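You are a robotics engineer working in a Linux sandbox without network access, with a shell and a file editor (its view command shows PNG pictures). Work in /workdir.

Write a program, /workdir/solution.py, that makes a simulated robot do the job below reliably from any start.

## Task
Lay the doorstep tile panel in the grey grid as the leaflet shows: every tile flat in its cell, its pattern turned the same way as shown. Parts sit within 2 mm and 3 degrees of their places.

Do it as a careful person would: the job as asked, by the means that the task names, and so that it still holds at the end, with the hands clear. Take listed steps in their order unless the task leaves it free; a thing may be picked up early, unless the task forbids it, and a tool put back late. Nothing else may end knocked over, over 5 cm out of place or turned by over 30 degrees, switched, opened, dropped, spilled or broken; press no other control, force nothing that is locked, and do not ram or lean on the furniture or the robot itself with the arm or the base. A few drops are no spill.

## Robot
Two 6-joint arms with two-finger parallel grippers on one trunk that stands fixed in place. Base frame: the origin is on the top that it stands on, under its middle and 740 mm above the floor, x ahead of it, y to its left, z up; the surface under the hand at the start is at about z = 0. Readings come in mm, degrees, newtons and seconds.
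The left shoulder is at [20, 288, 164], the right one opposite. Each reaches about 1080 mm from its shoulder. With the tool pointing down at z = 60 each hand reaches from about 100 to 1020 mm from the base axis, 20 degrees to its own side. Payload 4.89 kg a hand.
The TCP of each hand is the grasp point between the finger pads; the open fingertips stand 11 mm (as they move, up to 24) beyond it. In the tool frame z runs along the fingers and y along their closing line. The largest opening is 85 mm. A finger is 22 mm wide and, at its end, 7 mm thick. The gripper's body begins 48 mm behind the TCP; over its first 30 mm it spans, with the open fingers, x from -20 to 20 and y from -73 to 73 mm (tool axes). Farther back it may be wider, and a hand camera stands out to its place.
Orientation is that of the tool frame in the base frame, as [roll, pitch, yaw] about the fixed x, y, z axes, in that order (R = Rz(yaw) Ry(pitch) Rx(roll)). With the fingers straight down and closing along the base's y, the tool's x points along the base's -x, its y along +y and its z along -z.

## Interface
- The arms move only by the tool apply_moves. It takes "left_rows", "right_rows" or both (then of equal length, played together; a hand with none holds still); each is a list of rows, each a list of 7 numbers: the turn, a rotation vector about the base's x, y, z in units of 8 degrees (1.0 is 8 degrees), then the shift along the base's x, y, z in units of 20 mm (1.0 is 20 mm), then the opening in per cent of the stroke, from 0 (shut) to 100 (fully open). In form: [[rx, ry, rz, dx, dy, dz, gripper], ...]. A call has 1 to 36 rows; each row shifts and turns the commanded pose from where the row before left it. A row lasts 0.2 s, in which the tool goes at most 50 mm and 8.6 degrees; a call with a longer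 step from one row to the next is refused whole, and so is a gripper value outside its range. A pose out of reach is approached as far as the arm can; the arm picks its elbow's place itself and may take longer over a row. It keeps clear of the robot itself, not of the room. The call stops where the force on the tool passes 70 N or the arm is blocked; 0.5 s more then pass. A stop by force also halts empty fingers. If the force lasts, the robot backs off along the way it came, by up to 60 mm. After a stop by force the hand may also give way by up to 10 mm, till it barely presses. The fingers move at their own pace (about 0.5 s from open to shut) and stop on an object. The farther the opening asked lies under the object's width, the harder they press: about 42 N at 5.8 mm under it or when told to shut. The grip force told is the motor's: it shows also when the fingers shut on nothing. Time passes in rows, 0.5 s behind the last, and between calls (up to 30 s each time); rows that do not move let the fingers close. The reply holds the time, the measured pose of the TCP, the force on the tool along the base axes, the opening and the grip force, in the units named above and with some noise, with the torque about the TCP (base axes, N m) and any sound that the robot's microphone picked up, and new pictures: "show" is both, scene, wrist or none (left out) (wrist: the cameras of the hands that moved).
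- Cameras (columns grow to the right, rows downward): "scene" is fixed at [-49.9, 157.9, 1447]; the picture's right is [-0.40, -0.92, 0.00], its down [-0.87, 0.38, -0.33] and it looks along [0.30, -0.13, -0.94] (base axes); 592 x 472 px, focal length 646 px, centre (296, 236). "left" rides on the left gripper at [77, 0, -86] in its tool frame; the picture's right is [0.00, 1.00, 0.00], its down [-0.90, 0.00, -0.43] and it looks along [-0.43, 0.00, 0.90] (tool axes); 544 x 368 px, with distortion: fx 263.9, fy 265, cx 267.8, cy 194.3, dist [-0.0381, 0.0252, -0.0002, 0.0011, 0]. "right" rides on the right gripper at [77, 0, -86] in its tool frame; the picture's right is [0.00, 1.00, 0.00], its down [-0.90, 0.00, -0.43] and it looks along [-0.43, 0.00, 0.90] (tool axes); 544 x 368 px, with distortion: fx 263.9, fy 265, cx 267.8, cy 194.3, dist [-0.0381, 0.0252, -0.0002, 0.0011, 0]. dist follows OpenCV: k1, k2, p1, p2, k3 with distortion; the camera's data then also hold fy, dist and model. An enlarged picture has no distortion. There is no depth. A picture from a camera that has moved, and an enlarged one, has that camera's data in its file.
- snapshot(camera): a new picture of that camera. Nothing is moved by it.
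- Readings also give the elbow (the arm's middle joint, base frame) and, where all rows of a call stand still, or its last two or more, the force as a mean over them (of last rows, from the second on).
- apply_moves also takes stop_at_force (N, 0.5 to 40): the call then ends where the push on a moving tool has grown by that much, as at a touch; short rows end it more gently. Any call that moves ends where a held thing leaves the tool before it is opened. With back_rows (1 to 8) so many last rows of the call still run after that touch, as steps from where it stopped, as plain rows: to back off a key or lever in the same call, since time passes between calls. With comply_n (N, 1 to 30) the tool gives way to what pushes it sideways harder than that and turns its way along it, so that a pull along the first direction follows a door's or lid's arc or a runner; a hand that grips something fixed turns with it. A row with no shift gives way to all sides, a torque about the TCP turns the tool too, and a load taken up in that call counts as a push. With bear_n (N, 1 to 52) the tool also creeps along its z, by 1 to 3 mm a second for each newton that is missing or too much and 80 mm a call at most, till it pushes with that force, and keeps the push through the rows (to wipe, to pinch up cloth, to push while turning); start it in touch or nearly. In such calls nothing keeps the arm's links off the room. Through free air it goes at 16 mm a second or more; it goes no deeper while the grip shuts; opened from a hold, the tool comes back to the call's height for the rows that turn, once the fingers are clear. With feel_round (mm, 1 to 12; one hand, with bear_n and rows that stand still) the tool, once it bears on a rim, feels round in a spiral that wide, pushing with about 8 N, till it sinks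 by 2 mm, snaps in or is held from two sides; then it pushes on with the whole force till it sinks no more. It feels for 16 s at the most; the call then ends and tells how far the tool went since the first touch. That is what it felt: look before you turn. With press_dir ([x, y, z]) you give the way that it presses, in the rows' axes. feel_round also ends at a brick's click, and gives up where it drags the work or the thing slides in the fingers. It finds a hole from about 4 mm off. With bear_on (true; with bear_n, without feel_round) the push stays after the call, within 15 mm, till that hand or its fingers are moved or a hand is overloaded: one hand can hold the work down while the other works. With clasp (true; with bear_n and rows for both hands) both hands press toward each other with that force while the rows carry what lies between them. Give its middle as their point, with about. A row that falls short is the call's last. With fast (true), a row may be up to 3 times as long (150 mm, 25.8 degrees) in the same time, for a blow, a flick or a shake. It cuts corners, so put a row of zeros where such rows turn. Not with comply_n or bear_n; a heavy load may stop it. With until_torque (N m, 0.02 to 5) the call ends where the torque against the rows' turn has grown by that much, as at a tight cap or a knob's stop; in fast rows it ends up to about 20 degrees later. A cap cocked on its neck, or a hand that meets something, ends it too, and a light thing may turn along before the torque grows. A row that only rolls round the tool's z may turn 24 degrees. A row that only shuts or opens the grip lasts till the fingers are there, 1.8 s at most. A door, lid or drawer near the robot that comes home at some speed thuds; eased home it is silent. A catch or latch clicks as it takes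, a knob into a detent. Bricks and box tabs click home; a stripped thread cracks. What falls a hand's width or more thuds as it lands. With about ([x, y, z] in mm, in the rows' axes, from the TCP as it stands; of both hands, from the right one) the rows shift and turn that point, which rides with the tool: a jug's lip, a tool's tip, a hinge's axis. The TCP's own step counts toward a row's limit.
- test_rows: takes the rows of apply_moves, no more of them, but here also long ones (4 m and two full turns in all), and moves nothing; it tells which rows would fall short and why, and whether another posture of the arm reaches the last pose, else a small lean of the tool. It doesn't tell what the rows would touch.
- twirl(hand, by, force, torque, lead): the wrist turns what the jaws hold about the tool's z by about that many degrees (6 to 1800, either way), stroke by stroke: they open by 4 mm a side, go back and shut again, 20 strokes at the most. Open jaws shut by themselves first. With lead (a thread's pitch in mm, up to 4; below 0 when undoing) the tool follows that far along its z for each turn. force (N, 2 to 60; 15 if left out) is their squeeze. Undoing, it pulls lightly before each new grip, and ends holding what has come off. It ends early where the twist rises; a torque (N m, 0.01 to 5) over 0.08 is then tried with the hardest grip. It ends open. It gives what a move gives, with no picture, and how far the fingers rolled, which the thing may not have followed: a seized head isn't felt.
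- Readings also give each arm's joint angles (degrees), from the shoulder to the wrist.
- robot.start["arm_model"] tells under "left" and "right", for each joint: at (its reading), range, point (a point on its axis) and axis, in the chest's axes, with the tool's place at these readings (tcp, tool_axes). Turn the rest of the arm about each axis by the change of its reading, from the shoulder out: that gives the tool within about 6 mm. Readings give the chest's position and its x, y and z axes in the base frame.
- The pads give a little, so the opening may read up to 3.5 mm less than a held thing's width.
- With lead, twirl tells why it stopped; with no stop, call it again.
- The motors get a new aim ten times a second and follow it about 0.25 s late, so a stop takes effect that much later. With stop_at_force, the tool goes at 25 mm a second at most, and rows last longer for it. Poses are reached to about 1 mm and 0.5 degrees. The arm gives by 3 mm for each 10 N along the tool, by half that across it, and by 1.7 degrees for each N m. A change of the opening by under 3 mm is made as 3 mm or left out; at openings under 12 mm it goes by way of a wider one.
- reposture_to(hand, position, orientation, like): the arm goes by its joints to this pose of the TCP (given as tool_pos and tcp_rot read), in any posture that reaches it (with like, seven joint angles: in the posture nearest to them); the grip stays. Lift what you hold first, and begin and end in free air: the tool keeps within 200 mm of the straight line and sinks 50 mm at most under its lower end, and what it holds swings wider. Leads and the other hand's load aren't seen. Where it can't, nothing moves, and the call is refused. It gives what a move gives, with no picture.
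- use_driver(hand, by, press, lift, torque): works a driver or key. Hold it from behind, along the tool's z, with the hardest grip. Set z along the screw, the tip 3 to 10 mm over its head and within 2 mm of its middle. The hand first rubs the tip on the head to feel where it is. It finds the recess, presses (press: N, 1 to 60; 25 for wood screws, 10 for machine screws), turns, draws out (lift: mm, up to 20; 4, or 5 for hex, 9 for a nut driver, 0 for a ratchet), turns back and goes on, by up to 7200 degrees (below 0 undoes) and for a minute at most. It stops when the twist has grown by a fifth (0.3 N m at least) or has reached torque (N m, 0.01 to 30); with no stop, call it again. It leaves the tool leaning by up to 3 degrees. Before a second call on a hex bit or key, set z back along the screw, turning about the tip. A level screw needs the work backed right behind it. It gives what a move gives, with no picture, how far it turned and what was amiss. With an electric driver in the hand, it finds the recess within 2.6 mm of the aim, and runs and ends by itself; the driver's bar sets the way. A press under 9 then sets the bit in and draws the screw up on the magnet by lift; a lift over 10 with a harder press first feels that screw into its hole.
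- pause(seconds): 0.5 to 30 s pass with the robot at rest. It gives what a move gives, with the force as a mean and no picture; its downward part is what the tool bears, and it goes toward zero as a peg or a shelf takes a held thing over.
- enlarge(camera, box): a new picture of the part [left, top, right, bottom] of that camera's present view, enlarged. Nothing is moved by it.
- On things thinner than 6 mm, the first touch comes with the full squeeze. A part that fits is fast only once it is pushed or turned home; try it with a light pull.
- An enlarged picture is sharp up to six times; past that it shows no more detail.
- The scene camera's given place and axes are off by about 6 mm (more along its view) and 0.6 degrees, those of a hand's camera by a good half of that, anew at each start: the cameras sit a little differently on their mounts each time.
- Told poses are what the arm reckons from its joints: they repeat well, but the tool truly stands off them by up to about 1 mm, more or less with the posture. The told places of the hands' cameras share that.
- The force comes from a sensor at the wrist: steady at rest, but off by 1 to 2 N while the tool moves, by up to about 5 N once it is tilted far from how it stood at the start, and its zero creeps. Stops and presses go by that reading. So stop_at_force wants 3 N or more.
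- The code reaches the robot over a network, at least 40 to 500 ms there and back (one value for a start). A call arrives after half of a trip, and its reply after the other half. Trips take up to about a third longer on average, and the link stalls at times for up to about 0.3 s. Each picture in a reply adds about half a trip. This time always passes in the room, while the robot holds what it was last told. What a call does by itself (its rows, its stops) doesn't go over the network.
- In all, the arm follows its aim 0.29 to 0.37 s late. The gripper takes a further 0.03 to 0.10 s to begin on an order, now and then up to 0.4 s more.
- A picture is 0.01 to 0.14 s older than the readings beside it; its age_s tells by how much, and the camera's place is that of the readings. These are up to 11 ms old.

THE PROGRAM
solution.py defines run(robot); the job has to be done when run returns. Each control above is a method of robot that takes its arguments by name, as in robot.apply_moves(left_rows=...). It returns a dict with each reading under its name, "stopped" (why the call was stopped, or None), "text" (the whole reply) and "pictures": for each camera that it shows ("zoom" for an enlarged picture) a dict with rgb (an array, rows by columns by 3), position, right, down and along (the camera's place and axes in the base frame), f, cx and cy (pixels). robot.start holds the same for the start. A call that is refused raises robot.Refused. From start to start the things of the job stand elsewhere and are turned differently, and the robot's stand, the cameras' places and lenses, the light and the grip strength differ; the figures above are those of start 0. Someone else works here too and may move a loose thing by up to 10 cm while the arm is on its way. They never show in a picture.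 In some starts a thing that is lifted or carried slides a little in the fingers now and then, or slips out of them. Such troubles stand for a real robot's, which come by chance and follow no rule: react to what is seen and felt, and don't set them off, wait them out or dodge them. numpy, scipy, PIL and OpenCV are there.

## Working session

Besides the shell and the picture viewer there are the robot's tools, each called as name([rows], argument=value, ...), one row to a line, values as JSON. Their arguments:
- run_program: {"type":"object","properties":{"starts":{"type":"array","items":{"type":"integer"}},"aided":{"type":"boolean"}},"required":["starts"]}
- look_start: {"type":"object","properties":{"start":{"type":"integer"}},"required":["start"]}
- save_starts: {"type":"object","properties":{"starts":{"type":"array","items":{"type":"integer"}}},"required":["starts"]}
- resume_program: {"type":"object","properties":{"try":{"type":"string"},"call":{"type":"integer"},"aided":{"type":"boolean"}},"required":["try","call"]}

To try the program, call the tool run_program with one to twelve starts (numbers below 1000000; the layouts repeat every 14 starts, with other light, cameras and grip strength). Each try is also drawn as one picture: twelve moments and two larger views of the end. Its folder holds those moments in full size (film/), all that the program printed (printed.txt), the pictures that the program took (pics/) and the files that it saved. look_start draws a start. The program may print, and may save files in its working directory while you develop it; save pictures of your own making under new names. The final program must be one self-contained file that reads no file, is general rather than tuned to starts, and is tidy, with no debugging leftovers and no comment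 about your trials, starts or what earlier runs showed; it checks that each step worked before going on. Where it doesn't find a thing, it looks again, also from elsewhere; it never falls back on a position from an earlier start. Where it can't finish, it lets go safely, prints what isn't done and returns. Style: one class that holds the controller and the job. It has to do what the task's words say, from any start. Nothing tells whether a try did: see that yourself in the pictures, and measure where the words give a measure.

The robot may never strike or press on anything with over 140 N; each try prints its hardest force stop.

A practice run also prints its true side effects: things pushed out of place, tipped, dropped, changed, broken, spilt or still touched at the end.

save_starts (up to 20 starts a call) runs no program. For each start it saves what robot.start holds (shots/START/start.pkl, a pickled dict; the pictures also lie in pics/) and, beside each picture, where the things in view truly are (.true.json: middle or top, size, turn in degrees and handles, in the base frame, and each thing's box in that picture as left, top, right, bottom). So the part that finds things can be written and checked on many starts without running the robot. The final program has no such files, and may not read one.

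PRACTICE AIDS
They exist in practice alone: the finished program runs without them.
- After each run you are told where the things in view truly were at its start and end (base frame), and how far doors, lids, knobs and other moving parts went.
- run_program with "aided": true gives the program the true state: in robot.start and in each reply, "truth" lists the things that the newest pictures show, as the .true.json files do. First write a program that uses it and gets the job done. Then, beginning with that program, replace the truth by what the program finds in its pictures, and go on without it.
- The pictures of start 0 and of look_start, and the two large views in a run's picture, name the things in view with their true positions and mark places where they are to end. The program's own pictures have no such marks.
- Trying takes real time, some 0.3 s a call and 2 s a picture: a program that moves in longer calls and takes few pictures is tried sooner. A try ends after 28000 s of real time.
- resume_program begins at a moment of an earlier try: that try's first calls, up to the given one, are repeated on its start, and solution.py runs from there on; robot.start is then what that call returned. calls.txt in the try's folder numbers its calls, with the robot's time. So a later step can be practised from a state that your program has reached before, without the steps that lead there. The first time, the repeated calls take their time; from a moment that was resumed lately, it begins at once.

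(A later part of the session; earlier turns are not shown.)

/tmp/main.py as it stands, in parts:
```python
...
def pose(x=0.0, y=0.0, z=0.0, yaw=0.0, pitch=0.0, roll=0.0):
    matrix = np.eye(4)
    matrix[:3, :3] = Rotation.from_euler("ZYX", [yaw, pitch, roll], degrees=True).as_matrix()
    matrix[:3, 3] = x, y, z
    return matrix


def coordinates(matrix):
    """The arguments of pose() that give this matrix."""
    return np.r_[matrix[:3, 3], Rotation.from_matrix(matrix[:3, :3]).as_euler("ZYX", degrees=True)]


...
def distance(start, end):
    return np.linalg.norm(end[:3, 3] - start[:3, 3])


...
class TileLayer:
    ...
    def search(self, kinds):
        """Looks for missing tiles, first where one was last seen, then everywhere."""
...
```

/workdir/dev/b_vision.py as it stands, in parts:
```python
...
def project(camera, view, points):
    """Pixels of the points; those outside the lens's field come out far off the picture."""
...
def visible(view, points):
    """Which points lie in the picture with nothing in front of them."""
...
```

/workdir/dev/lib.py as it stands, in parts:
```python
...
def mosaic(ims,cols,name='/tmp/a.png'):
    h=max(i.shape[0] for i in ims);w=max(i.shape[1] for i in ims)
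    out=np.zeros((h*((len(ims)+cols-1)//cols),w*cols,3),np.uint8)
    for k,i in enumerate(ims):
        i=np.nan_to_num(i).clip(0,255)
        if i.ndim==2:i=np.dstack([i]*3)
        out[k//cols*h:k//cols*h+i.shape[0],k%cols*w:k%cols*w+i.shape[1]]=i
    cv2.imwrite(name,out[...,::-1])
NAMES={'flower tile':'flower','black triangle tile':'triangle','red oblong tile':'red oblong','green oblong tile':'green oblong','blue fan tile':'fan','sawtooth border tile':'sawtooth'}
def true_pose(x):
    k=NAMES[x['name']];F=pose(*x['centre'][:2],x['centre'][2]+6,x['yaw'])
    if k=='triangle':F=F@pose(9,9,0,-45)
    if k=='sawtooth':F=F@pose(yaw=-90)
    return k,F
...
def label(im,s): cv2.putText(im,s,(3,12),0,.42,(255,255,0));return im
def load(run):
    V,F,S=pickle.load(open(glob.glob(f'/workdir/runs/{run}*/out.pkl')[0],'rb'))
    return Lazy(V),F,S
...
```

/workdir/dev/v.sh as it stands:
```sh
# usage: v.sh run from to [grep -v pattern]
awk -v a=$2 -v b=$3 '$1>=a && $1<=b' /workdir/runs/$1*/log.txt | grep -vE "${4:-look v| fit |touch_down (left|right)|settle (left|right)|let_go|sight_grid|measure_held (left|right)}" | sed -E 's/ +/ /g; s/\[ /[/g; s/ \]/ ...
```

```bash
cd /workdir/dev; cat > s.py <<'E'
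import sys,re,glob
for run in sys.argv[1:]:
    L=open(glob.glob(f'/workdir/runs/{run}*/log.txt')[0]).read().splitlines();out=[];cur=None
    for l in L:
        w=l.split()
        if len(w)<3 or not w[0].isdigit():continue
        if w[2]=='lay': cur=[w[3][:3],int(w[0]),'']
        if cur:
            if w[2]=='STRESS': cur[2]+='D'
            if w[2]=='STOP': cur[2]+='!' if 'left the tool' in l else 'S'
            if w[2]=='pick': cur[2]+='p'
            if w[2]=='rub': cur[2]+='r'
            if w[2]=='stage': cur[2]+='s'
            if w[2]=='survey': cur[2]+='v'
            if w[2]=='drag': cur[2]+='g'
            if w[2]=='TEST': cur[2]+='T'
            if w[2:5]==['=','bed_in','False']: cur[2]+='B'
            if w[2:5]==['=','pick','None']: cur[2]+='0'
            if w[2:5]==['=','insert','False']: cur[2]+='I'
            if w[2:4]==['=','lay']: out.append(f"{cur[0]}@{cur[1]}:"+re.sub(r'(.)\1{3,}',lambda m:m.group(1)+str(len(m.group(0))),cur[2])[:60]+('' if w[4]=='True' else ' FAIL'));cur=None
        elif w[2]=='check_panel': out.append(f'check@{w[0]}')
        elif w[2]=='rub': out.append('r')
        elif w[2:5]==['=','bed_in','False']: out.append('B')
    print(run,' '.join(o for o in out if not re.fullmatch(r'...@\d+:(p|psp)',o)))
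E
python3 s.py 014_start{16,17,19,22,23,25} 2>/dev/null || python3 s.py 014_start16 014_start17 014_start19 014_start22 014_start23 014_start25
```

```text
014_start16 tri@131:pDrrrBvvpsp tri@270:p0vpDvvvpsp tri@369:pDv15psv15p tri@612:v38p0v91p0v78p0v60 FAIL check@2149 tri@2155:v35p0v173p0v75 FAIL check@3954 tri@3960:v38p0v34p0v32p0v23p0v23p0v8p0vvp0v38p0v17p0 FAIL check@5389 r B
014_start17 tri@94:pDvpsp tri@164:pspDvpsp tri@255:pspDrBvpspr tri@367:pspD flo@401:pDr gre@455:grvgrpspDvp!0vp!0vpspIsp!0vpIspIspsp!IvpIspIspspIspspspIs FAIL check@831 r B tri@852:vpsp gre@907:p!IrBvpsp red@982:pDrrrBvpsp saw@1103:pDrrrBvp!0vpsp saw@1224:grgrpspDvgrp!0vp fan@1372:pDvpsp fan@1440:pDvpsp check@1552 r r r
014_start19 tri@95:pDvpsp tri@172:pDrrrBvvpsp tri@297:pspDvpsp tri@382:grpspD gre@451:pDr gre@481:pDr red@513:pDvpsp red@577:pspDrrrBvpsp saw@686:pD fan@747:pDrrrBvpsp fan@845:p!DrBvvpsp check@994
014_start22 tri@95:pDr tri@127:pDvp0psp tri@203:pspDrrrBvp0p0psp0pr tri@368:grgrgTrpspDrrrBvpsp gre@560:pDvpsp gre@629:pDr red@660:p0p red@688:p0p0vp!I fan@785:pDvpsp check@936 r r r B r r r B r B tri@1026:v46g17 FAIL check@1480 B tri@1501:vp0g19 FAIL check@1519
014_start23 tri@94:pDrrrBvpsp tri@200:pspDrrrBvpsp tri@321:pspDrBv5p0p0v15psv15p tri@653:v39p0v16p0v20p0v23p0v88p0v20p0p0v5p0v15 FAIL check@2403 r tri@2424:v6pDrrrBvp0vvp0p0p0vvp0p0vp0vvp0p0p0p0vvvp0vp0p0p0p0vp0p0vp0 FAIL check@2833 tri@2839:p0p0vp0vp0p0p0p0p0vp0p0p0p0vp0g7 FAIL check@2996 r B
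014_start25 tri@94:p0vpDrrrBvpsp tri@215:pDrrrBvp0vvpsp tri@352:pDrBv15pIsvvpsp tri@545:pDrBvpsp gre@656:pD gre@674:pDvpsp red@741:pDrBvpsp saw@859:pDrrrBvpsp saw@956:pspDvpsp fan@1061:pD check@1171 r
```

```bash
cd /workdir/dev && W=135 sh v.sh 014_start16 369 612 "look v| fit |touch_down (left|right)|settle|let_go|sight_grid|measure_held|= survey|put_down|= stage|GO FAILED" | grep -v "= examine None" | awk '{k=$3} !(k=="examine" && n++>14)' | head -60; echo; W=150 sh v.sh 014_start22 715 740 "look v|touch_down (left|right)|settle"
```

```text
 369 539.9 = bed_in True [352.1 -141.1 101.9 45.1 -0.5 0.3] 
 369 539.9 = lay True 
 369 539.9 lay triangle [31.2 -31.2 7 -135 0 0.]
 369 539.9 pick {triangle [166.6 46.2 12 -173.2 0 0.]} [31.2 -31.2 7 -135 0 0.] {hand=right way=[right, 0, 0] tool=[166.6 46.2 22.3 -17
 372 545.7 examine right {triangle [166.6 46.2 12 -173.2 0 0.]}
 373 545.7 = examine {triangle [169.8 44.9 12 -171.5 0 0.]} [166.8 46.7 87.8 -173.3 0.1 -0.] 
 375 550.8 = touch_down 0.8 [170.3 44.6 23.1 -171.7 0 -0.] 
 378 556.1 = pick {hand=right way=[right, 0, 0] tool=[169.8 44.9 22.3 -171.5 0 0.] room=12.3 direct=True effort=783.8} [169.2 45 59.5 -
 380 564.2 STRESS DROP triangle [294.9 -109.3 42.9 -71 0.1 0.3] 60
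 383 568 truth [([291, -106, 29], -38), ([297, -132, 12], 180)]
 385 572.7 survey right [294.9 -109.3 42.9] 240 [triangle] 0
 388 574.7 survey left [294.9 -109.3 42.9] 300 [triangle] 0.2
 393 585.3 examine left {triangle [350.8 -91.5 23 -45 0 0.]}
 397 589.7 survey right [294.9 -109.3 42.9] 240 [triangle] 0.2
 402 599.5 survey left [294.9 -109.3 42.9] 300 [triangle] 0.2
 407 609.5 survey left [360, 110] 450 [triangle] 0.2
 410 613.6 examine left {triangle [199 213 12 152 0 0.]}
 414 619 survey right [360, -110] 450 [triangle] 0.2
 419 628.8 survey left [420, 420] 450 [triangle] 0.2
 424 637 survey right [420, -420] 450 [triangle] 0.2
 429 643.5 survey left [170, 540] 450 [triangle] 0.2
 434 654.2 examine left {triangle [67.7 609.5 23 37.5 0 0.]}
 438 657.7 survey right [170, -540] 450 [triangle] 0.2
 443 672.4 examine right {triangle [271 -493 12 0 0 0.]}
 447 677.5 examine right {triangle [387 -249 12 176 0 0.]}
 448 677.5 survey left [100, 180] 450 [triangle] 0.2
 453 691.4 survey right [100, -180] 450 [triangle] 0.2
 458 701.1 examine right {triangle [439 -479 12 144 0 0.]}
 459 701.1 survey right [321.7 -110.5 12.2] 280 [triangle] 0.2
 462 707.8 survey left [321.7 -110.5 12.2] 280 [triangle] 0.2
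 467 718.1 survey right [321.7 -110.5 12.2] 280 [triangle] 0.2
 472 728.6 pick {triangle [238.5 -302.3 12 -139.3 0 0.]} [31.2 -31.2 7 -135 0 0.] {hand=right way=[right, 180, 15] tool=[237.5 -303.1 2
 475 732.6 examine right {triangle [238.5 -302.3 12 -139.3 0 0.]}
 476 732.6 = examine {triangle [245.7 -303 12 -139.4 0 0.]} [250.5 -292.2 87.5 41.1 15 0.3] 
 478 737.5 = touch_down 0.4 [245.4 -303.6 24.8 40.4 15 -0.1] 
 481 742.8 = pick {hand=right way=[right, 180, 15] tool=[244.7 -303.9 24.4 40.5 15 0.] room=13.6 direct=False effort=2418.4} [244.2 -30
 481 742.8 stage right [31.2 -31.2 7 -135 0 0.]
 484 748.1 = touch_down 1.6 [329.5 -321.2 27.5 40.8 14.9 -0.2] 
 486 752.1 survey right [330.8 -320.4 12.4] 240 [triangle] 0
 489 754.1 examine right {triangle [351 -503 12 0 0 0.]}
 493 759 survey right [330.8 -320.4 12.4] 300 [triangle] 0.2
 496 764.6 examine right {triangle [228.5 -394.1 23 -105 0 0.]}
 500 768.9 survey right [330.8 -320.4 12.4] 240 [triangle] 0.2
 503 774.5 examine right {triangle [381 -507 12 0 0 0.]}
 504 774.5 survey right [330.8 -320.4 12.4] 300 [triangle] 0.2
 507 780.3 examine right {triangle [339 -313.6 23 -135 0 0.]}
 511 783.8 = examine {triangle [330.8 -321.4 12 -138.9 0 0.]} [402.5 -298.6 198.6 -120 -9.9 0.2] 
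 511 783.8 survey left [360, 110] 450 [triangle] 0.2
 516 791.7 examine left {triangle [397 -437 12 96 0 0.]}
 517 791.7 survey right [360, -110] 450 [triangle] 0.2
 522 803.4 survey left [420, 420] 450 [triangle] 0.2
 527 812.1 survey right [420, -420] 450 [triangle] 0.2
 532 819.5 examine right {triangle [383 -505 12 0 0 0.]}
 533 819.5 examine right {triangle [277 -493 12 -8 0 0.]}
 537 827 survey left [170, 540] 450 [triangle] 0.2
 543 833.5 survey right [170, -540] 450 [triangle] 0.2
 552 851.3 survey left [100, 180] 450 [triangle] 0.2
 561 868.9 survey right [100, -180] 450 [triangle] 0.2
 567 878.7 survey right [321.7 -110.5 12.2] 280 [triangle] 0.2
 570 885.1 survey left [321.7 -110.5 12.2] 280 [triangle] 0.2

 716 965.5 STOP stopped in row 11 (left hand): the held thing left the tool; the commanded pose is now the measured one
 716 968.1 GO FAILED left [382.7 39.7 58.3 -90.2 0.2 0.1] [355.5 49.9 57.4 -83.7 0.2 0.2] stopped in row 11 (left hand): the held thing left the tool;
 716 968.1 = insert False [355.5 49.9 57.4 -83.7 0.2 0.2] 
 716 968.1 let_go left
 718 971.7 = let_go [355.2 50.6 39.1 96.6 -0 0.1] [355.2 49.9 122.6 -83.6 0.2 0.3] 
 718 971.7 bed_in left red oblong [-0 -63 7 180 0 0.]
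 718 971.7 sight_grid left
 719 971.7 fit grid #389 sup 0.9 shown 0.6 [319.3 40.8 11.1 90 0 -0.1] d [0.3 0.2 -0.1 -0 0 -0.2]
 719 971.7 = sight_grid [319.3 40.8 11.1 90 0 -0.1] [355.2 49.9 122.6 -83.6 0.2 0.3] 
 720 971.7 fit red oblong #390 sup 0.8 shown 0.9 [381.9 40.6 18.2 -90.2 -0 0.1] d [0.1 -0.3 -0 -0.3 -0 -0]
 720 971.7 = bed_in True [355.2 49.9 122.6 -83.6 0.2 0.3] 
 720 971.7 = lay True 
 720 971.7 lay sawtooth [-98 0 7 90 0 0.]
 720 971.7 pick {sawtooth [351.4 -394.8 12 1.4 0 0.]} [-98 0 7 90 0 0.] {hand=left way=[left, 180, 0] tool=[351.4 -394.8 22.4 -178.5 0 0.] room=12.4 d
 723 975.7 examine left {sawtooth [351.4 -394.8 12 1.4 0 0.]}
 724 975.7 fit sawtooth #391 sup 0.9 shown 1 [353.5 -393.2 12.3 1.6 0 -0] d [-0.2 0.4 0.3 -0.3 0 -0]
 724 975.7 = examine {sawtooth [353.4 -393.2 12 1.6 0 0.]} [351.2 -395.7 87.4 -178.6 0.1 -0.1] 
 726 982.5 = touch_down -0.2 [353.6 -393.1 22.2 -178.5 0 -0.1] 
 729 987.3 = pick {hand=left way=[left, 180, 0] tool=[353.4 -393.2 22.4 -178.3 0 0.] room=12.4 direct=True effort=731.3} [353.2 -393.2 59.9 -178 0.1 -
 729 987.3 insert left [-98 0 7 90 0 0.]
 731 993 sight_grid left
 732 993 fit grid #392 sup 0.8 shown 0.2 [318.8 39.3 11.5 90.4 -0.2 0] d [-1.1 0.7 0.3 0.3 -0.1 -0.1]
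 732 993 = sight_grid [318.8 39.3 11.5 90.4 -0.2 0] [318.9 -57.7 60 0.1 -0.2 0.3] 
 732 993 measure_held left
 733 993 fit sawtooth #393 sup 1 shown 0.7 [318.2 -57.5 40.4 179.8 0.2 -0.4] d [0.6 0.1 0.2 0.1 0 -0]
 733 993 = measure_held True [318.9 -57.7 60 0.1 -0.2 0.3] 
 735 996.7 sight_grid left
 736 996.7 fit grid #394 sup 0.8 shown 0.2 [318.8 38.8 10.6 90 -0.2 -0.3] d [-1.6 0.7 -0.5 0 -0.2 -0.4]
 736 996.7 = sight_grid [318.8 38.8 10.6 90 -0.2 -0.3] [320.2 -58.9 45.8 0.7 0.3 0.3] 
 736 996.7 measure_held left
 737 996.7 fit sawtooth #395 sup 0.9 shown 0.7 [318.9 -58.4 26.5 -179.4 -0.1 -0.4] d [0.4 -0.3 0.2 0.1 0 -0]
 737 996.7 = measure_held True [320.2 -58.9 45.8 0.7 0.3 0.3] 
 739 1001.2 = insert True [320.7 -59.1 41.7 0.2 -0.2 -0.2] 
 739 1001.2 let_go left
```

```bash
cd /workdir/dev && W=150 sh v.sh 014_start17 540 690 "look v| fit |touch_down (left|right)|settle|let_go|sight_grid|measure_held (l|r)|= survey|put_down|= stage| examine (l|r)| stage | insert (l|r)" | head -50; cat > /tmp/pv.py <<'E'
exec(open('/workdir/dev/lib.py').read())
def views(run,a,b):
    return [int(l.split('look v')[1]) for l in open(glob.glob(f'/workdir/runs/{run}*/log.txt')[0]) if 'look v' in l and a<=int(l.split()[0])<=b]
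ims=[]
for arg in sys.argv[1:]:
    run,a,b,x,y,n=arg.split(',');V,F,S=load(run);k=0
    for i in views(run,int(a),int(b)):
        v=V[i];p=np.array([float(x),float(y),18]);c=project(v.camera,v,p)
        if not visible(SimpleNamespace(**{**vars(v),'tiles':[]}),p[None])[0]: continue
        s=3*distance(v.camera,pose(*p))/v.focal[0];M=np.array([[s,0,150-s*c[0]],[0,s,150-s*c[1]]])
        ims.append(label(cv2.warpAffine(v.image,M,(300,300),flags=cv2.INTER_CUBIC).clip(0,255).astype(np.uint8),f'{run[-2:]} v{i}'));k+=1
        if k==int(n):break
mosaic(ims,4)
E
python3 /tmp/pv.py 014_start16,383,402,293,-104,4 014_start23,440,520,273,98,4; grep -A1 STRESS ../runs/014_start23/log.txt | cut -c1-130
```

```text
 540 890.2 = pick None [287.9 159.3 119.5 179.6 0.4 0.8] 
 540 890.2 survey left [288.4 159 43.5] 240 [green oblong] 0
 547 897.4 = examine {green oblong [289.1 158.5 24 -0.7 -0.3 0.2]} [271.3 91.9 139.4 -150 20 -0.2] 
 548 897.4 = examine None [271.3 91.9 139.4 -150 20 -0.2] 
 548 897.4 pick {green oblong [289.1 158.5 24 -0.7 -0.3 0.2]} [63 -0 7 -90 0 0.] {hand=left way=[left, 0, 0] tool=[289.1 158.5 32.2 -0.7 -0.3 0.2] roo
 555 907.9 = examine {green oblong [288.1 158.7 23.3 -0.8 -0.2 -0.5]} [289 208.4 102.2 -0.8 -0.4 0.5] 
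 557 913.5 = touch_down None [288.3 158.4 32 -0.8 -0.3 -0.9] 
 560 917 STOP stopped in row 5 (left hand): the held thing left the tool; the commanded pose is now the measured one
 562 923.2 = pick None [287.5 160.2 120.5 -0.8 -0.1 -0.5] 
 562 923.2 survey left [287.9 158.8 43.3] 240 [green oblong] 0
 569 930.9 = examine {green oblong [292.7 166.4 22.3 4.1 0.8 -10.7]} [355.4 141.5 138.5 -59.9 19.8 0.1] 
 569 930.9 pick {green oblong [292.7 166.4 22.3 4.1 0.8 -10.7]} [63 -0 7 -90 0 0.] {hand=left way=[left, 0, 15] tool=[290.9 168.1 32.4 1.3 15.6 -11.1]
 576 938.6 = examine {green oblong [291.6 166.6 22.8 4.4 0.1 -9.3]} [303 230 98.6 1.2 15.8 -11.2] 
 578 944.7 = touch_down None [290.2 168.3 33.7 2.1 15.1 -9.7] 
 581 950.2 = pick {hand=left way=[left, 0, 15] tool=[289.6 168.1 33 1.9 14.9 -9.7] room=15.5 direct=False effort=2476.6} [289.2 167.7 55.9 1.6 15.1 -9
 584 955.6 = touch_down 2 [288 239.4 26.6 4.2 15 -0.1] 
 586 959.9 pick {green oblong [290 240 12 4.4 0 0.]} [63 -0 7 -90 0 0.] {hand=left way=[left, 0, 0] tool=[290 240 20.1 4.4 0 0.] room=10.1 direct=True
 590 962.1 = examine {green oblong [290.5 240.3 12 4 0 0.]} [289.4 240.3 85.4 4.8 0 -0.1] 
 592 967.8 = touch_down 0.1 [290.6 240 20.3 4 0 -0.1] 
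 595 973.5 = pick {hand=left way=[left, 0, 0] tool=[290.5 240.3 20.1 4 0 0.] room=10.1 direct=True effort=168.1} [290.4 240.1 58.7 4 0 -0.1] 
 599 976.3 = measure_held True [269.2 105.4 58.2 -0.6 -0.2 -0.2] 
 602 982.5 = insert False [269.5 104.3 68 -0.6 -0.2 -0.1] 
 605 988.7 = touch_down 8.1 [270.1 239.5 30.7 -0.7 -0.3 0.2] 
 607 992.9 pick {green oblong [270 240 12 -0.5 0 0.]} [63 -0 7 -90 0 0.] {hand=left way=[left, 0, 0] tool=[270 240 20.1 -0.5 0 0.] room=10.1 direct=Tr
 611 994.9 = examine {green oblong [270.2 240 12 -0.8 0 0.]} [270 240.4 85.3 -0.7 0.2 0.] 
 613 1001 = touch_down -0.1 [270.7 239.8 20 -0.6 -0.2 0.] 
 616 1004.5 STOP stopped in row 7 (left hand): the held thing left the tool; the commanded pose is now the measured one
 618 1011.1 = pick None [270 240.1 123.6 -1.1 -0.2 0.] 
 618 1011.1 survey left [270.1 240 40.2] 240 [green oblong] 0
 622 1013.6 = examine {green oblong [270.2 239.4 12 -1.3 0 0.]} [318.4 239.3 133.6 -0.2 20.1 0.1] 
 622 1013.6 pick {green oblong [270.2 239.4 12 -1.3 0 0.]} [63 -0 7 -90 0 0.] {hand=left way=[left, 180, 0] tool=[270.2 239.4 20.1 178.6 0 0.] room=10
 626 1022 = examine {green oblong [269.7 239.1 12 -1.2 0 0.]} [269.9 239.6 85.8 178.6 0 -0.3] 
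 628 1027.7 = touch_down 0 [270.1 239.4 20.2 178.6 0 0.1] 
 631 1033.4 = pick {hand=left way=[left, 180, 0] tool=[269.7 239.1 20.1 178.7 0 0.] room=10.1 direct=True effort=137.3} [269.7 239.4 58.6 178.6 -0.2 -
 635 1036.3 = measure_held True [270 103.5 58 179.6 0.1 -0.1] 
 638 1042.6 = insert False [268.6 104.2 68 179.6 0.1 -0.1] 
 641 1048.4 = touch_down 7.8 [269.5 238.7 30.5 179.1 -0.2 -0.4] 
 643 1052.7 pick {green oblong [270 240 12 -0.4 0 0.]} [63 -0 7 -90 0 0.] {hand=left way=[left, 180, 0] tool=[270 240 20.1 179.5 0 0.] room=10.1 direc
 647 1054.7 = examine {green oblong [269.6 239.3 12 -0.9 0 0.]} [269.7 239.7 85.1 179.7 0 -0.] 
 649 1060.5 = touch_down 0.2 [269.5 239.3 20.3 179.1 0.1 0.] 
 656 1075 = pick {hand=left way=[left, 180, 0] tool=[269.6 239.3 20.1 179.1 0 0.] room=10.1 direct=True effort=137.6} [269.6 239.4 58.3 179.2 0.1 0.1]
 660 1077.8 = measure_held True [270.3 104 58.4 179.2 0.1 0.1] 
 663 1083.9 = insert False [268.6 103.7 68.6 179.6 0.1 0.1] 
 666 1090.2 = touch_down 8.2 [269.7 239.4 30.8 179.7 0.2 -0.1] 
 668 1094.5 pick {green oblong [270 240 12 -0.4 0 0.]} [63 -0 7 -90 0 0.] {hand=left way=[left, 0, 15] tool=[268.1 240 22.3 -0.4 15 0.] room=11.5 dire
 672 1101 = examine {green oblong [270.2 239.7 12 -0.5 0 0.]} [285.4 239.7 84.4 -0.7 15 0.1] 
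 674 1106.8 = touch_down -0 [268.5 239.8 22.3 -0.7 15.1 0.1] 
 678 1115 = pick {hand=left way=[left, 0, 15] tool=[268.3 239.7 22.3 -0.5 15 -0.] room=11.5 direct=False effort=2417.3} [268 239.8 53.9 -0.8 14.9 -0.4
 681 1123.2 = touch_down 1.4 [310.1 257.8 26.1 89.3 15 -0.3] 
 683 1127.5 pick {green oblong [310 260 12 89.5 0 0.]} [63 -0 7 -90 0 0.] {hand=left way=[left, 0, 0] tool=[310 260 20.1 89.5 0 0.] room=10.1 direct=T
 105  167.2   STRESS DROP triangle [260.16  10.63  40.17 165.57  -0.1    0.1 ] 60
 108  170.7     truth [([264.0, 20.0, 17.0], -154.0)]
--
 225  357.9   STRESS DROP triangle [ 297.62    6.98   40.27 -134.08   -0.     -0.1 ] 3
 228  361.2     truth [([292.0, 14.0, 15.0], -95.0)]
--
 346  543.0   STRESS DROP triangle [276.06  67.78  41.37 -54.6    0.     0.1 ] 20
 349  546.7     truth [([269.0, 64.0, 10.0], -71.0)]
--
2484 4277.5   STRESS DROP triangle [246.12  79.82  39.47  65.92   0.1    0.2 ] 20
2487 4280.9     truth [([267.0, 96.0, 15.0], -60.0)]
```

View /tmp/a.png

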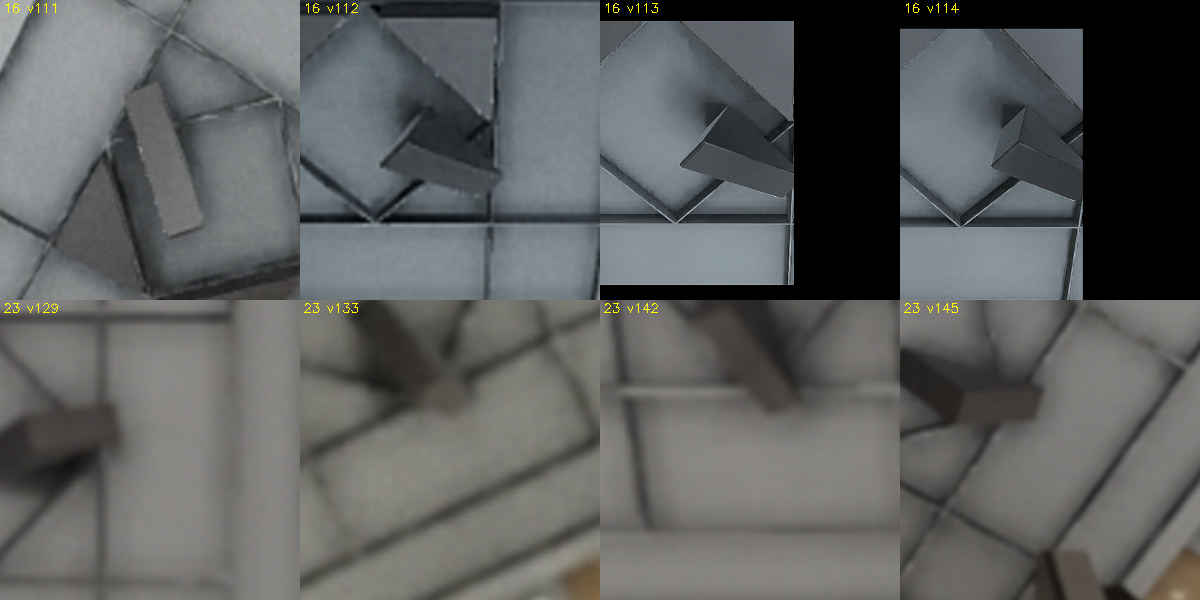

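```bash
cd /workdir/dev && cat >> lib.py <<'E'
def history(run,name,a=0,b=1e9,tol=1.5):
    V,F,S=load(run);known=[]
    calls={int(l.split('look v')[1]):int(l.split()[0]) for l in open(glob.glob(f'/workdir/runs/{run}*/log.txt')[0]) if 'look v' in l}
    for i in range(len(V)):
        for x in V.V[i].truth or []:
            if name in x['name'] and not any(np.abs(np.subtract(x['centre'],k)).max()<=tol for k in known):
                known.append(x['centre'])
                if a<=calls[i]<=b: print(f"@{calls[i]} v{i} {[int(c) for c in x['centre']]} {int(x['yaw'])}",end='; ')
    print()
E
python3 - <<'E'
exec(open('/workdir/dev/lib.py').read())
history('014_start17','tri',360,860)
import re,collections
D=collections.defaultdict(list)
for f in glob.glob('/workdir/runs/01[24]*/log.txt'):
    L=open(f).read().splitlines();chk=False
    for i,l in enumerate(L):
        w=l.split()
        if len(w)<3: continue
        if w[2]=='check_panel':chk=True
        if w[2]=='lay':chk=False
        if w[2]=='bed_in':
            for m in L[i+1:i+12]:
                if ' fit ' in m and 'grid' not in m:
                    D[(chk,w[4])].append(float(re.search(r'sup ([\d.]+)',m).group(1)));break
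for k in sorted(D): print(k,len(D[k]),np.sort(D[k])[:26])
E
W=150 sh v.sh 014_start17 385 402 "look v|touch_down (left|right)|settle|sight_grid| let_go" | tail -8
```

```text
@387 v100 [118, 140, 6] -54; @400 v101 [234, 88, 17] 114; 
(False, 'fan') 22 [0.37 0.55 0.86 0.99 1.   1.   1.   1.   1.   1.   1.   1.   1.   1.   1.   1.   1.   1.   1.   1.   1.   1.  ]
(False, 'flower') 7 [0.89 0.99 0.99 0.99 1.   1.   1.  ]
(False, 'green') 16 [0.34 0.64 0.76 0.79 0.8  0.87 0.89 0.91 0.93 0.93 0.93 0.94 0.94 0.94 0.98 0.99]
(False, 'red') 17 [0.46 0.51 0.56 0.86 0.87 0.91 0.93 0.93 0.94 0.96 0.97 0.98 0.99 1.   1.   1.   1.  ]
(False, 'sawtooth') 15 [0.35 0.36 0.38 0.88 0.88 0.93 0.93 0.95 0.95 0.96 0.96 0.97 0.98 0.99 0.99]
(False, 'triangle') 57 [0.47 0.53 0.56 0.58 0.62 0.64 0.67 0.69 0.69 0.71 0.71 0.73 0.82 0.82 0.82 0.87 0.87 0.89 0.89 0.89 0.91 0.91 0.91 0.93 0.93 0.93]
(True, 'fan') 28 [0.95 0.96 0.97 0.98 0.99 1.   1.   1.   1.   1.   1.   1.   1.   1.   1.   1.   1.   1.   1.   1.   1.   1.   1.   1.   1.   1.  ]
(True, 'flower') 6 [0.42 1.   1.   1.   1.   1.  ]
(True, 'green') 15 [0.84 0.89 0.91 1.   1.   1.   1.   1.   1.   1.   1.   1.   1.   1.   1.  ]
(True, 'red') 12 [0.83 0.91 0.94 0.94 0.97 0.98 0.99 0.99 1.   1.   1.   1.  ]
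(True, 'sawtooth') 14 [0.96 0.97 0.97 0.98 0.98 0.98 1.   1.   1.   1.   1.   1.   1.   1.  ]
(True, 'triangle') 47 [0.4  0.51 0.71 0.71 0.76 0.78 0.8  0.84 0.87 0.87 0.87 0.89 0.89 0.93 0.93 0.93 0.93 0.96 0.96 0.96 0.98 0.98 1.   1.   1.   1.  ]
 397 650.1 truth [([234, 88, 17], 114)]
 399 654.9 bed_in left triangle [31.2 31.2 7 -45 0 0.]
 400 654.9 fit grid #301 sup 1 shown 0.6 [269.1 40.9 11.3 89.4 -0 0.1] d [-0.4 0.3 0 0 -0 0.2]
 401 654.9 fit triangle #302 sup 0.8 shown 1 [238.6 71.5 18.4 44.5 0 0.1] d [-0.4 -1 0 0 -0 -0.]
 401 654.9 = bed_in True [232.7 87.2 124.7 62 -0.3 -0.2] 
 401 654.9 = lay True 
 401 654.9 lay flower [0 0 7 45 0 0.]
 401 654.9 pick {flower [403.3 -247.3 12 54.6 0 0.]} [0 0 7 45 0 0.] {hand=left way=[left, 270, 0] tool=[403.3 -247.3 15.7 -35.3 0 0.] room=5.7 direct
```

```bash
cd /workdir/dev && python3 - <<'E'
exec(open('/workdir/dev/lib.py').read())
history('014_start23','sawt')
E
grep -E "= examine \{" ../runs/014_start23/log.txt | awk '$1>346 && $1<2500' | cut -c1-120 | sed -E 's/ +/ /g' | head -24; grep -E " pick \{" ../runs/014_start16/log.txt | awk '$1>600' | cut -c1-100 | sed -E 's/ +/ /g' | head -8
```

```text
@9 v0 [383, -383, 6] -13; @9 v0 [316, 487, 6] 13; @2490 v875 [276, 145, 20] 151; @2499 v877 [272, 147, 17] 157; @2743 v949 [277, 146, 17] 154; 
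 390 619.1 = examine {kind=triangle pose=[ 392.64 -337.01 12. -102.83 0. 0. ]} [430.1 127.3 352. -29.9
 394 624.1 = examine {kind=triangle pose=[ 375.77 -376.68 12. 112.87 0. 0. ]} [455.6 170.5 356.9 -29.8
 424 668.4 = examine {kind=triangle pose=[ 249.91 -360.7 12. -146.51 0. 0. ]} [ 424.2 -376.9 134.9 
 515 825.7 = examine {kind=triangle pose=[ 249.95 -361.06 12. -146.73 0. 0. ]} [ 263.1 -352.5 87.8 
 630 1035.4 = examine {kind=triangle pose=[ 328.89 -361.41 12. -146.62 0. 0. ]} [ 330.6 -359.3 87.1 
 929 1591.5 = examine {kind=triangle pose=[307.36 495.74 12. 163.1 0. 0. ]} [ 297.7 490.5 331.7 -179.8 
1054 1800.4 = examine {kind=triangle pose=[310.33 469.29 19.55 154.55 -38.44 2.58]} [245.5 586.8 144.8 59.9 20.2
1194 2045.8 = examine {kind=triangle pose=[ 392.5 -338.01 12. -101.74 0. 0. ]} [431.4 126.1 351.1 -30.1
1409 2393.4 = examine {kind=triangle pose=[ 374.93 -390.9 12. 20.52 0. 0. ]} [ 473.4 -370.8 350.8 
2105 3634.4 = examine {kind=triangle pose=[238.93 65.69 19.59 43.87 -6.57 11.17]} [220.9 43.1 186.7 90.1 4.9
2236 3871.6 = examine {kind=triangle pose=[ 392.61 -337.98 12. -102.25 0. 0. ]} [430. 126.5 350. -30. 
2240 3876.7 = examine {kind=triangle pose=[ 374.93 -367.9 12. -11.33 0. 0. ]} [455.5 169.8 355.5 -30. 
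2287 3948.8 = examine {kind=triangle pose=[331.53 419.87 12. -79.4 0. 0. ]} [380.6 178.8 350.9 30.2 20.2
2470 4251.4 = examine {kind=triangle pose=[ 394.51 -315.82 12. -99.63 0. 0. ]} [344.4 -38.8 350.7 59.8
2477 4260.1 = examine {kind=triangle pose=[ 396.81 -314.35 12. -109.98 0. 0. ]} [ 346.4 -308.3 91.6 
 833 1332.4 pick {kind=triangle pose=[ 257.82 -500.24 12. 104.97 0. 0. ]} [ 31.28 3
1337 2185.4 pick {kind=triangle pose=[ 259.62 -500.29 24.79 126.22 52.79 17.82]} [ 31.28 3
1797 2990.3 pick {kind=triangle pose=[ 257.71 -499.07 12. 112.11 0. 0. ]} [ 31.28 3
2358 3951.2 pick {kind=triangle pose=[188.93 219.98 22.88 147.01 39.07 -5.74]} [ 31.28 31.28 
3486 6127.7 pick {kind=triangle pose=[ 262.93 -491.4 12. 4.78 0. 0. ]} [ 31.28 3
4184 7353.1 pick {kind=triangle pose=[ 344.66 -503.01 12. -24.02 0. 0. ]} [ 31.28 3
4449 7792.9 pick {kind=triangle pose=[ 287.75 -495.67 12. -4.75 0. 0. ]} [ 31.28 3
4674 8167.7 pick {kind=triangle pose=[ 268.83 -491.52 20.35 0.1 -26.32 0.36]} [ 31.28 3
```

```bash
cd /workdir/dev && python3 - <<'E'
exec(open('/workdir/dev/lib.py').read())
import re
for run in sorted(glob.glob('/workdir/runs/01[024]_start*')):
    V,F,S=load(run.split('/')[-1]);L=open(run+'/log.txt').read().splitlines();out=[];n=0
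    for i,l in enumerate(L):
        w=l.split()
        if len(w)>3 and w[2]=='measure_held':
            k=int(re.search(r'#(\d+)',L[i+2]).group(1));vs,kind,st,fit,sup,cam=F[k];v=V.V[vs[0]]
            T=[true_pose(x)[1] for x in v.truth or [] if NAMES.get(x['name'])==kind]
            if not T: continue
            t=min(T,key=lambda t:distance(t,st));d=coordinates(np.linalg.inv(st)@fit);dz=t[2,3]-st[2,3];n+=1
            if abs(dz)>2 or abs(d[0])>2.2 or abs(d[3])>1.8 or sup<.85: out.append(f"@{w[0]} {kind[:4]} dz{dz:.1f} fit{d[[0,1,3]].round(1)} s{sup:.2f}")
    drops=[l.split()[0]+':'+re.search(r'row (\d+)',l).group(1) for l in L if 'left the tool' in l]
    print(run[-11:],'n',n,'lifts',sum('= pick {' in l for l in L),'drops',drops,'; '.join(out))
E
```

```text
010_start14 n 7 lifts 9 drops ['181:15'] 
010_start17 n 12 lifts 9 drops [] @132 tria dz0.1 fit[0.  0.7 0.7] s0.67; @136 tria dz-0.3 fit[ 0.3 -0.1 -0. ] s0.76
010_start19 n 4 lifts 3 drops [] @163 tria dz-0.6 fit[ 0.  -0.1  0.2] s0.83
010_start23 n 12 lifts 9 drops [] @291 gree dz-0.1 fit[-0.   1.2 -0.7] s0.77
012_start14 n 30 lifts 28 drops ['419:5', '434:6', '670:7', '670:7'] @647 sawt dz-0.1 fit[ 2.4  0.8 -0.1] s0.94
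012_start17 n 6 lifts 13 drops [] 
012_start19 n 20 lifts 29 drops ['124:5', '124:5', '299:10', '448:5', '463:6'] 
012_start21 n 30 lifts 34 drops ['183:9', '183:9', '693:6', '693:6', '917:4'] 
012_start22 n 6 lifts 12 drops [] 
012_start23 n 6 lifts 16 drops [] 
014_start16 n 6 lifts 9 drops [] 
014_start17 n 35 lifts 54 drops ['538:5', '560:5', '616:7', '694:5', '694:5', '918:6', '1173:5', '1308:5'] 
014_start19 n 22 lifts 34 drops ['856:6', '856:6'] 
014_start22 n 24 lifts 28 drops ['716:11', '716:11'] 
014_start23 n 6 lifts 12 drops [] @190 tria dz-0.3 fit[-0.2 -0.1 -0.2] s0.83
014_start25 n 27 lifts 36 drops [] 
```

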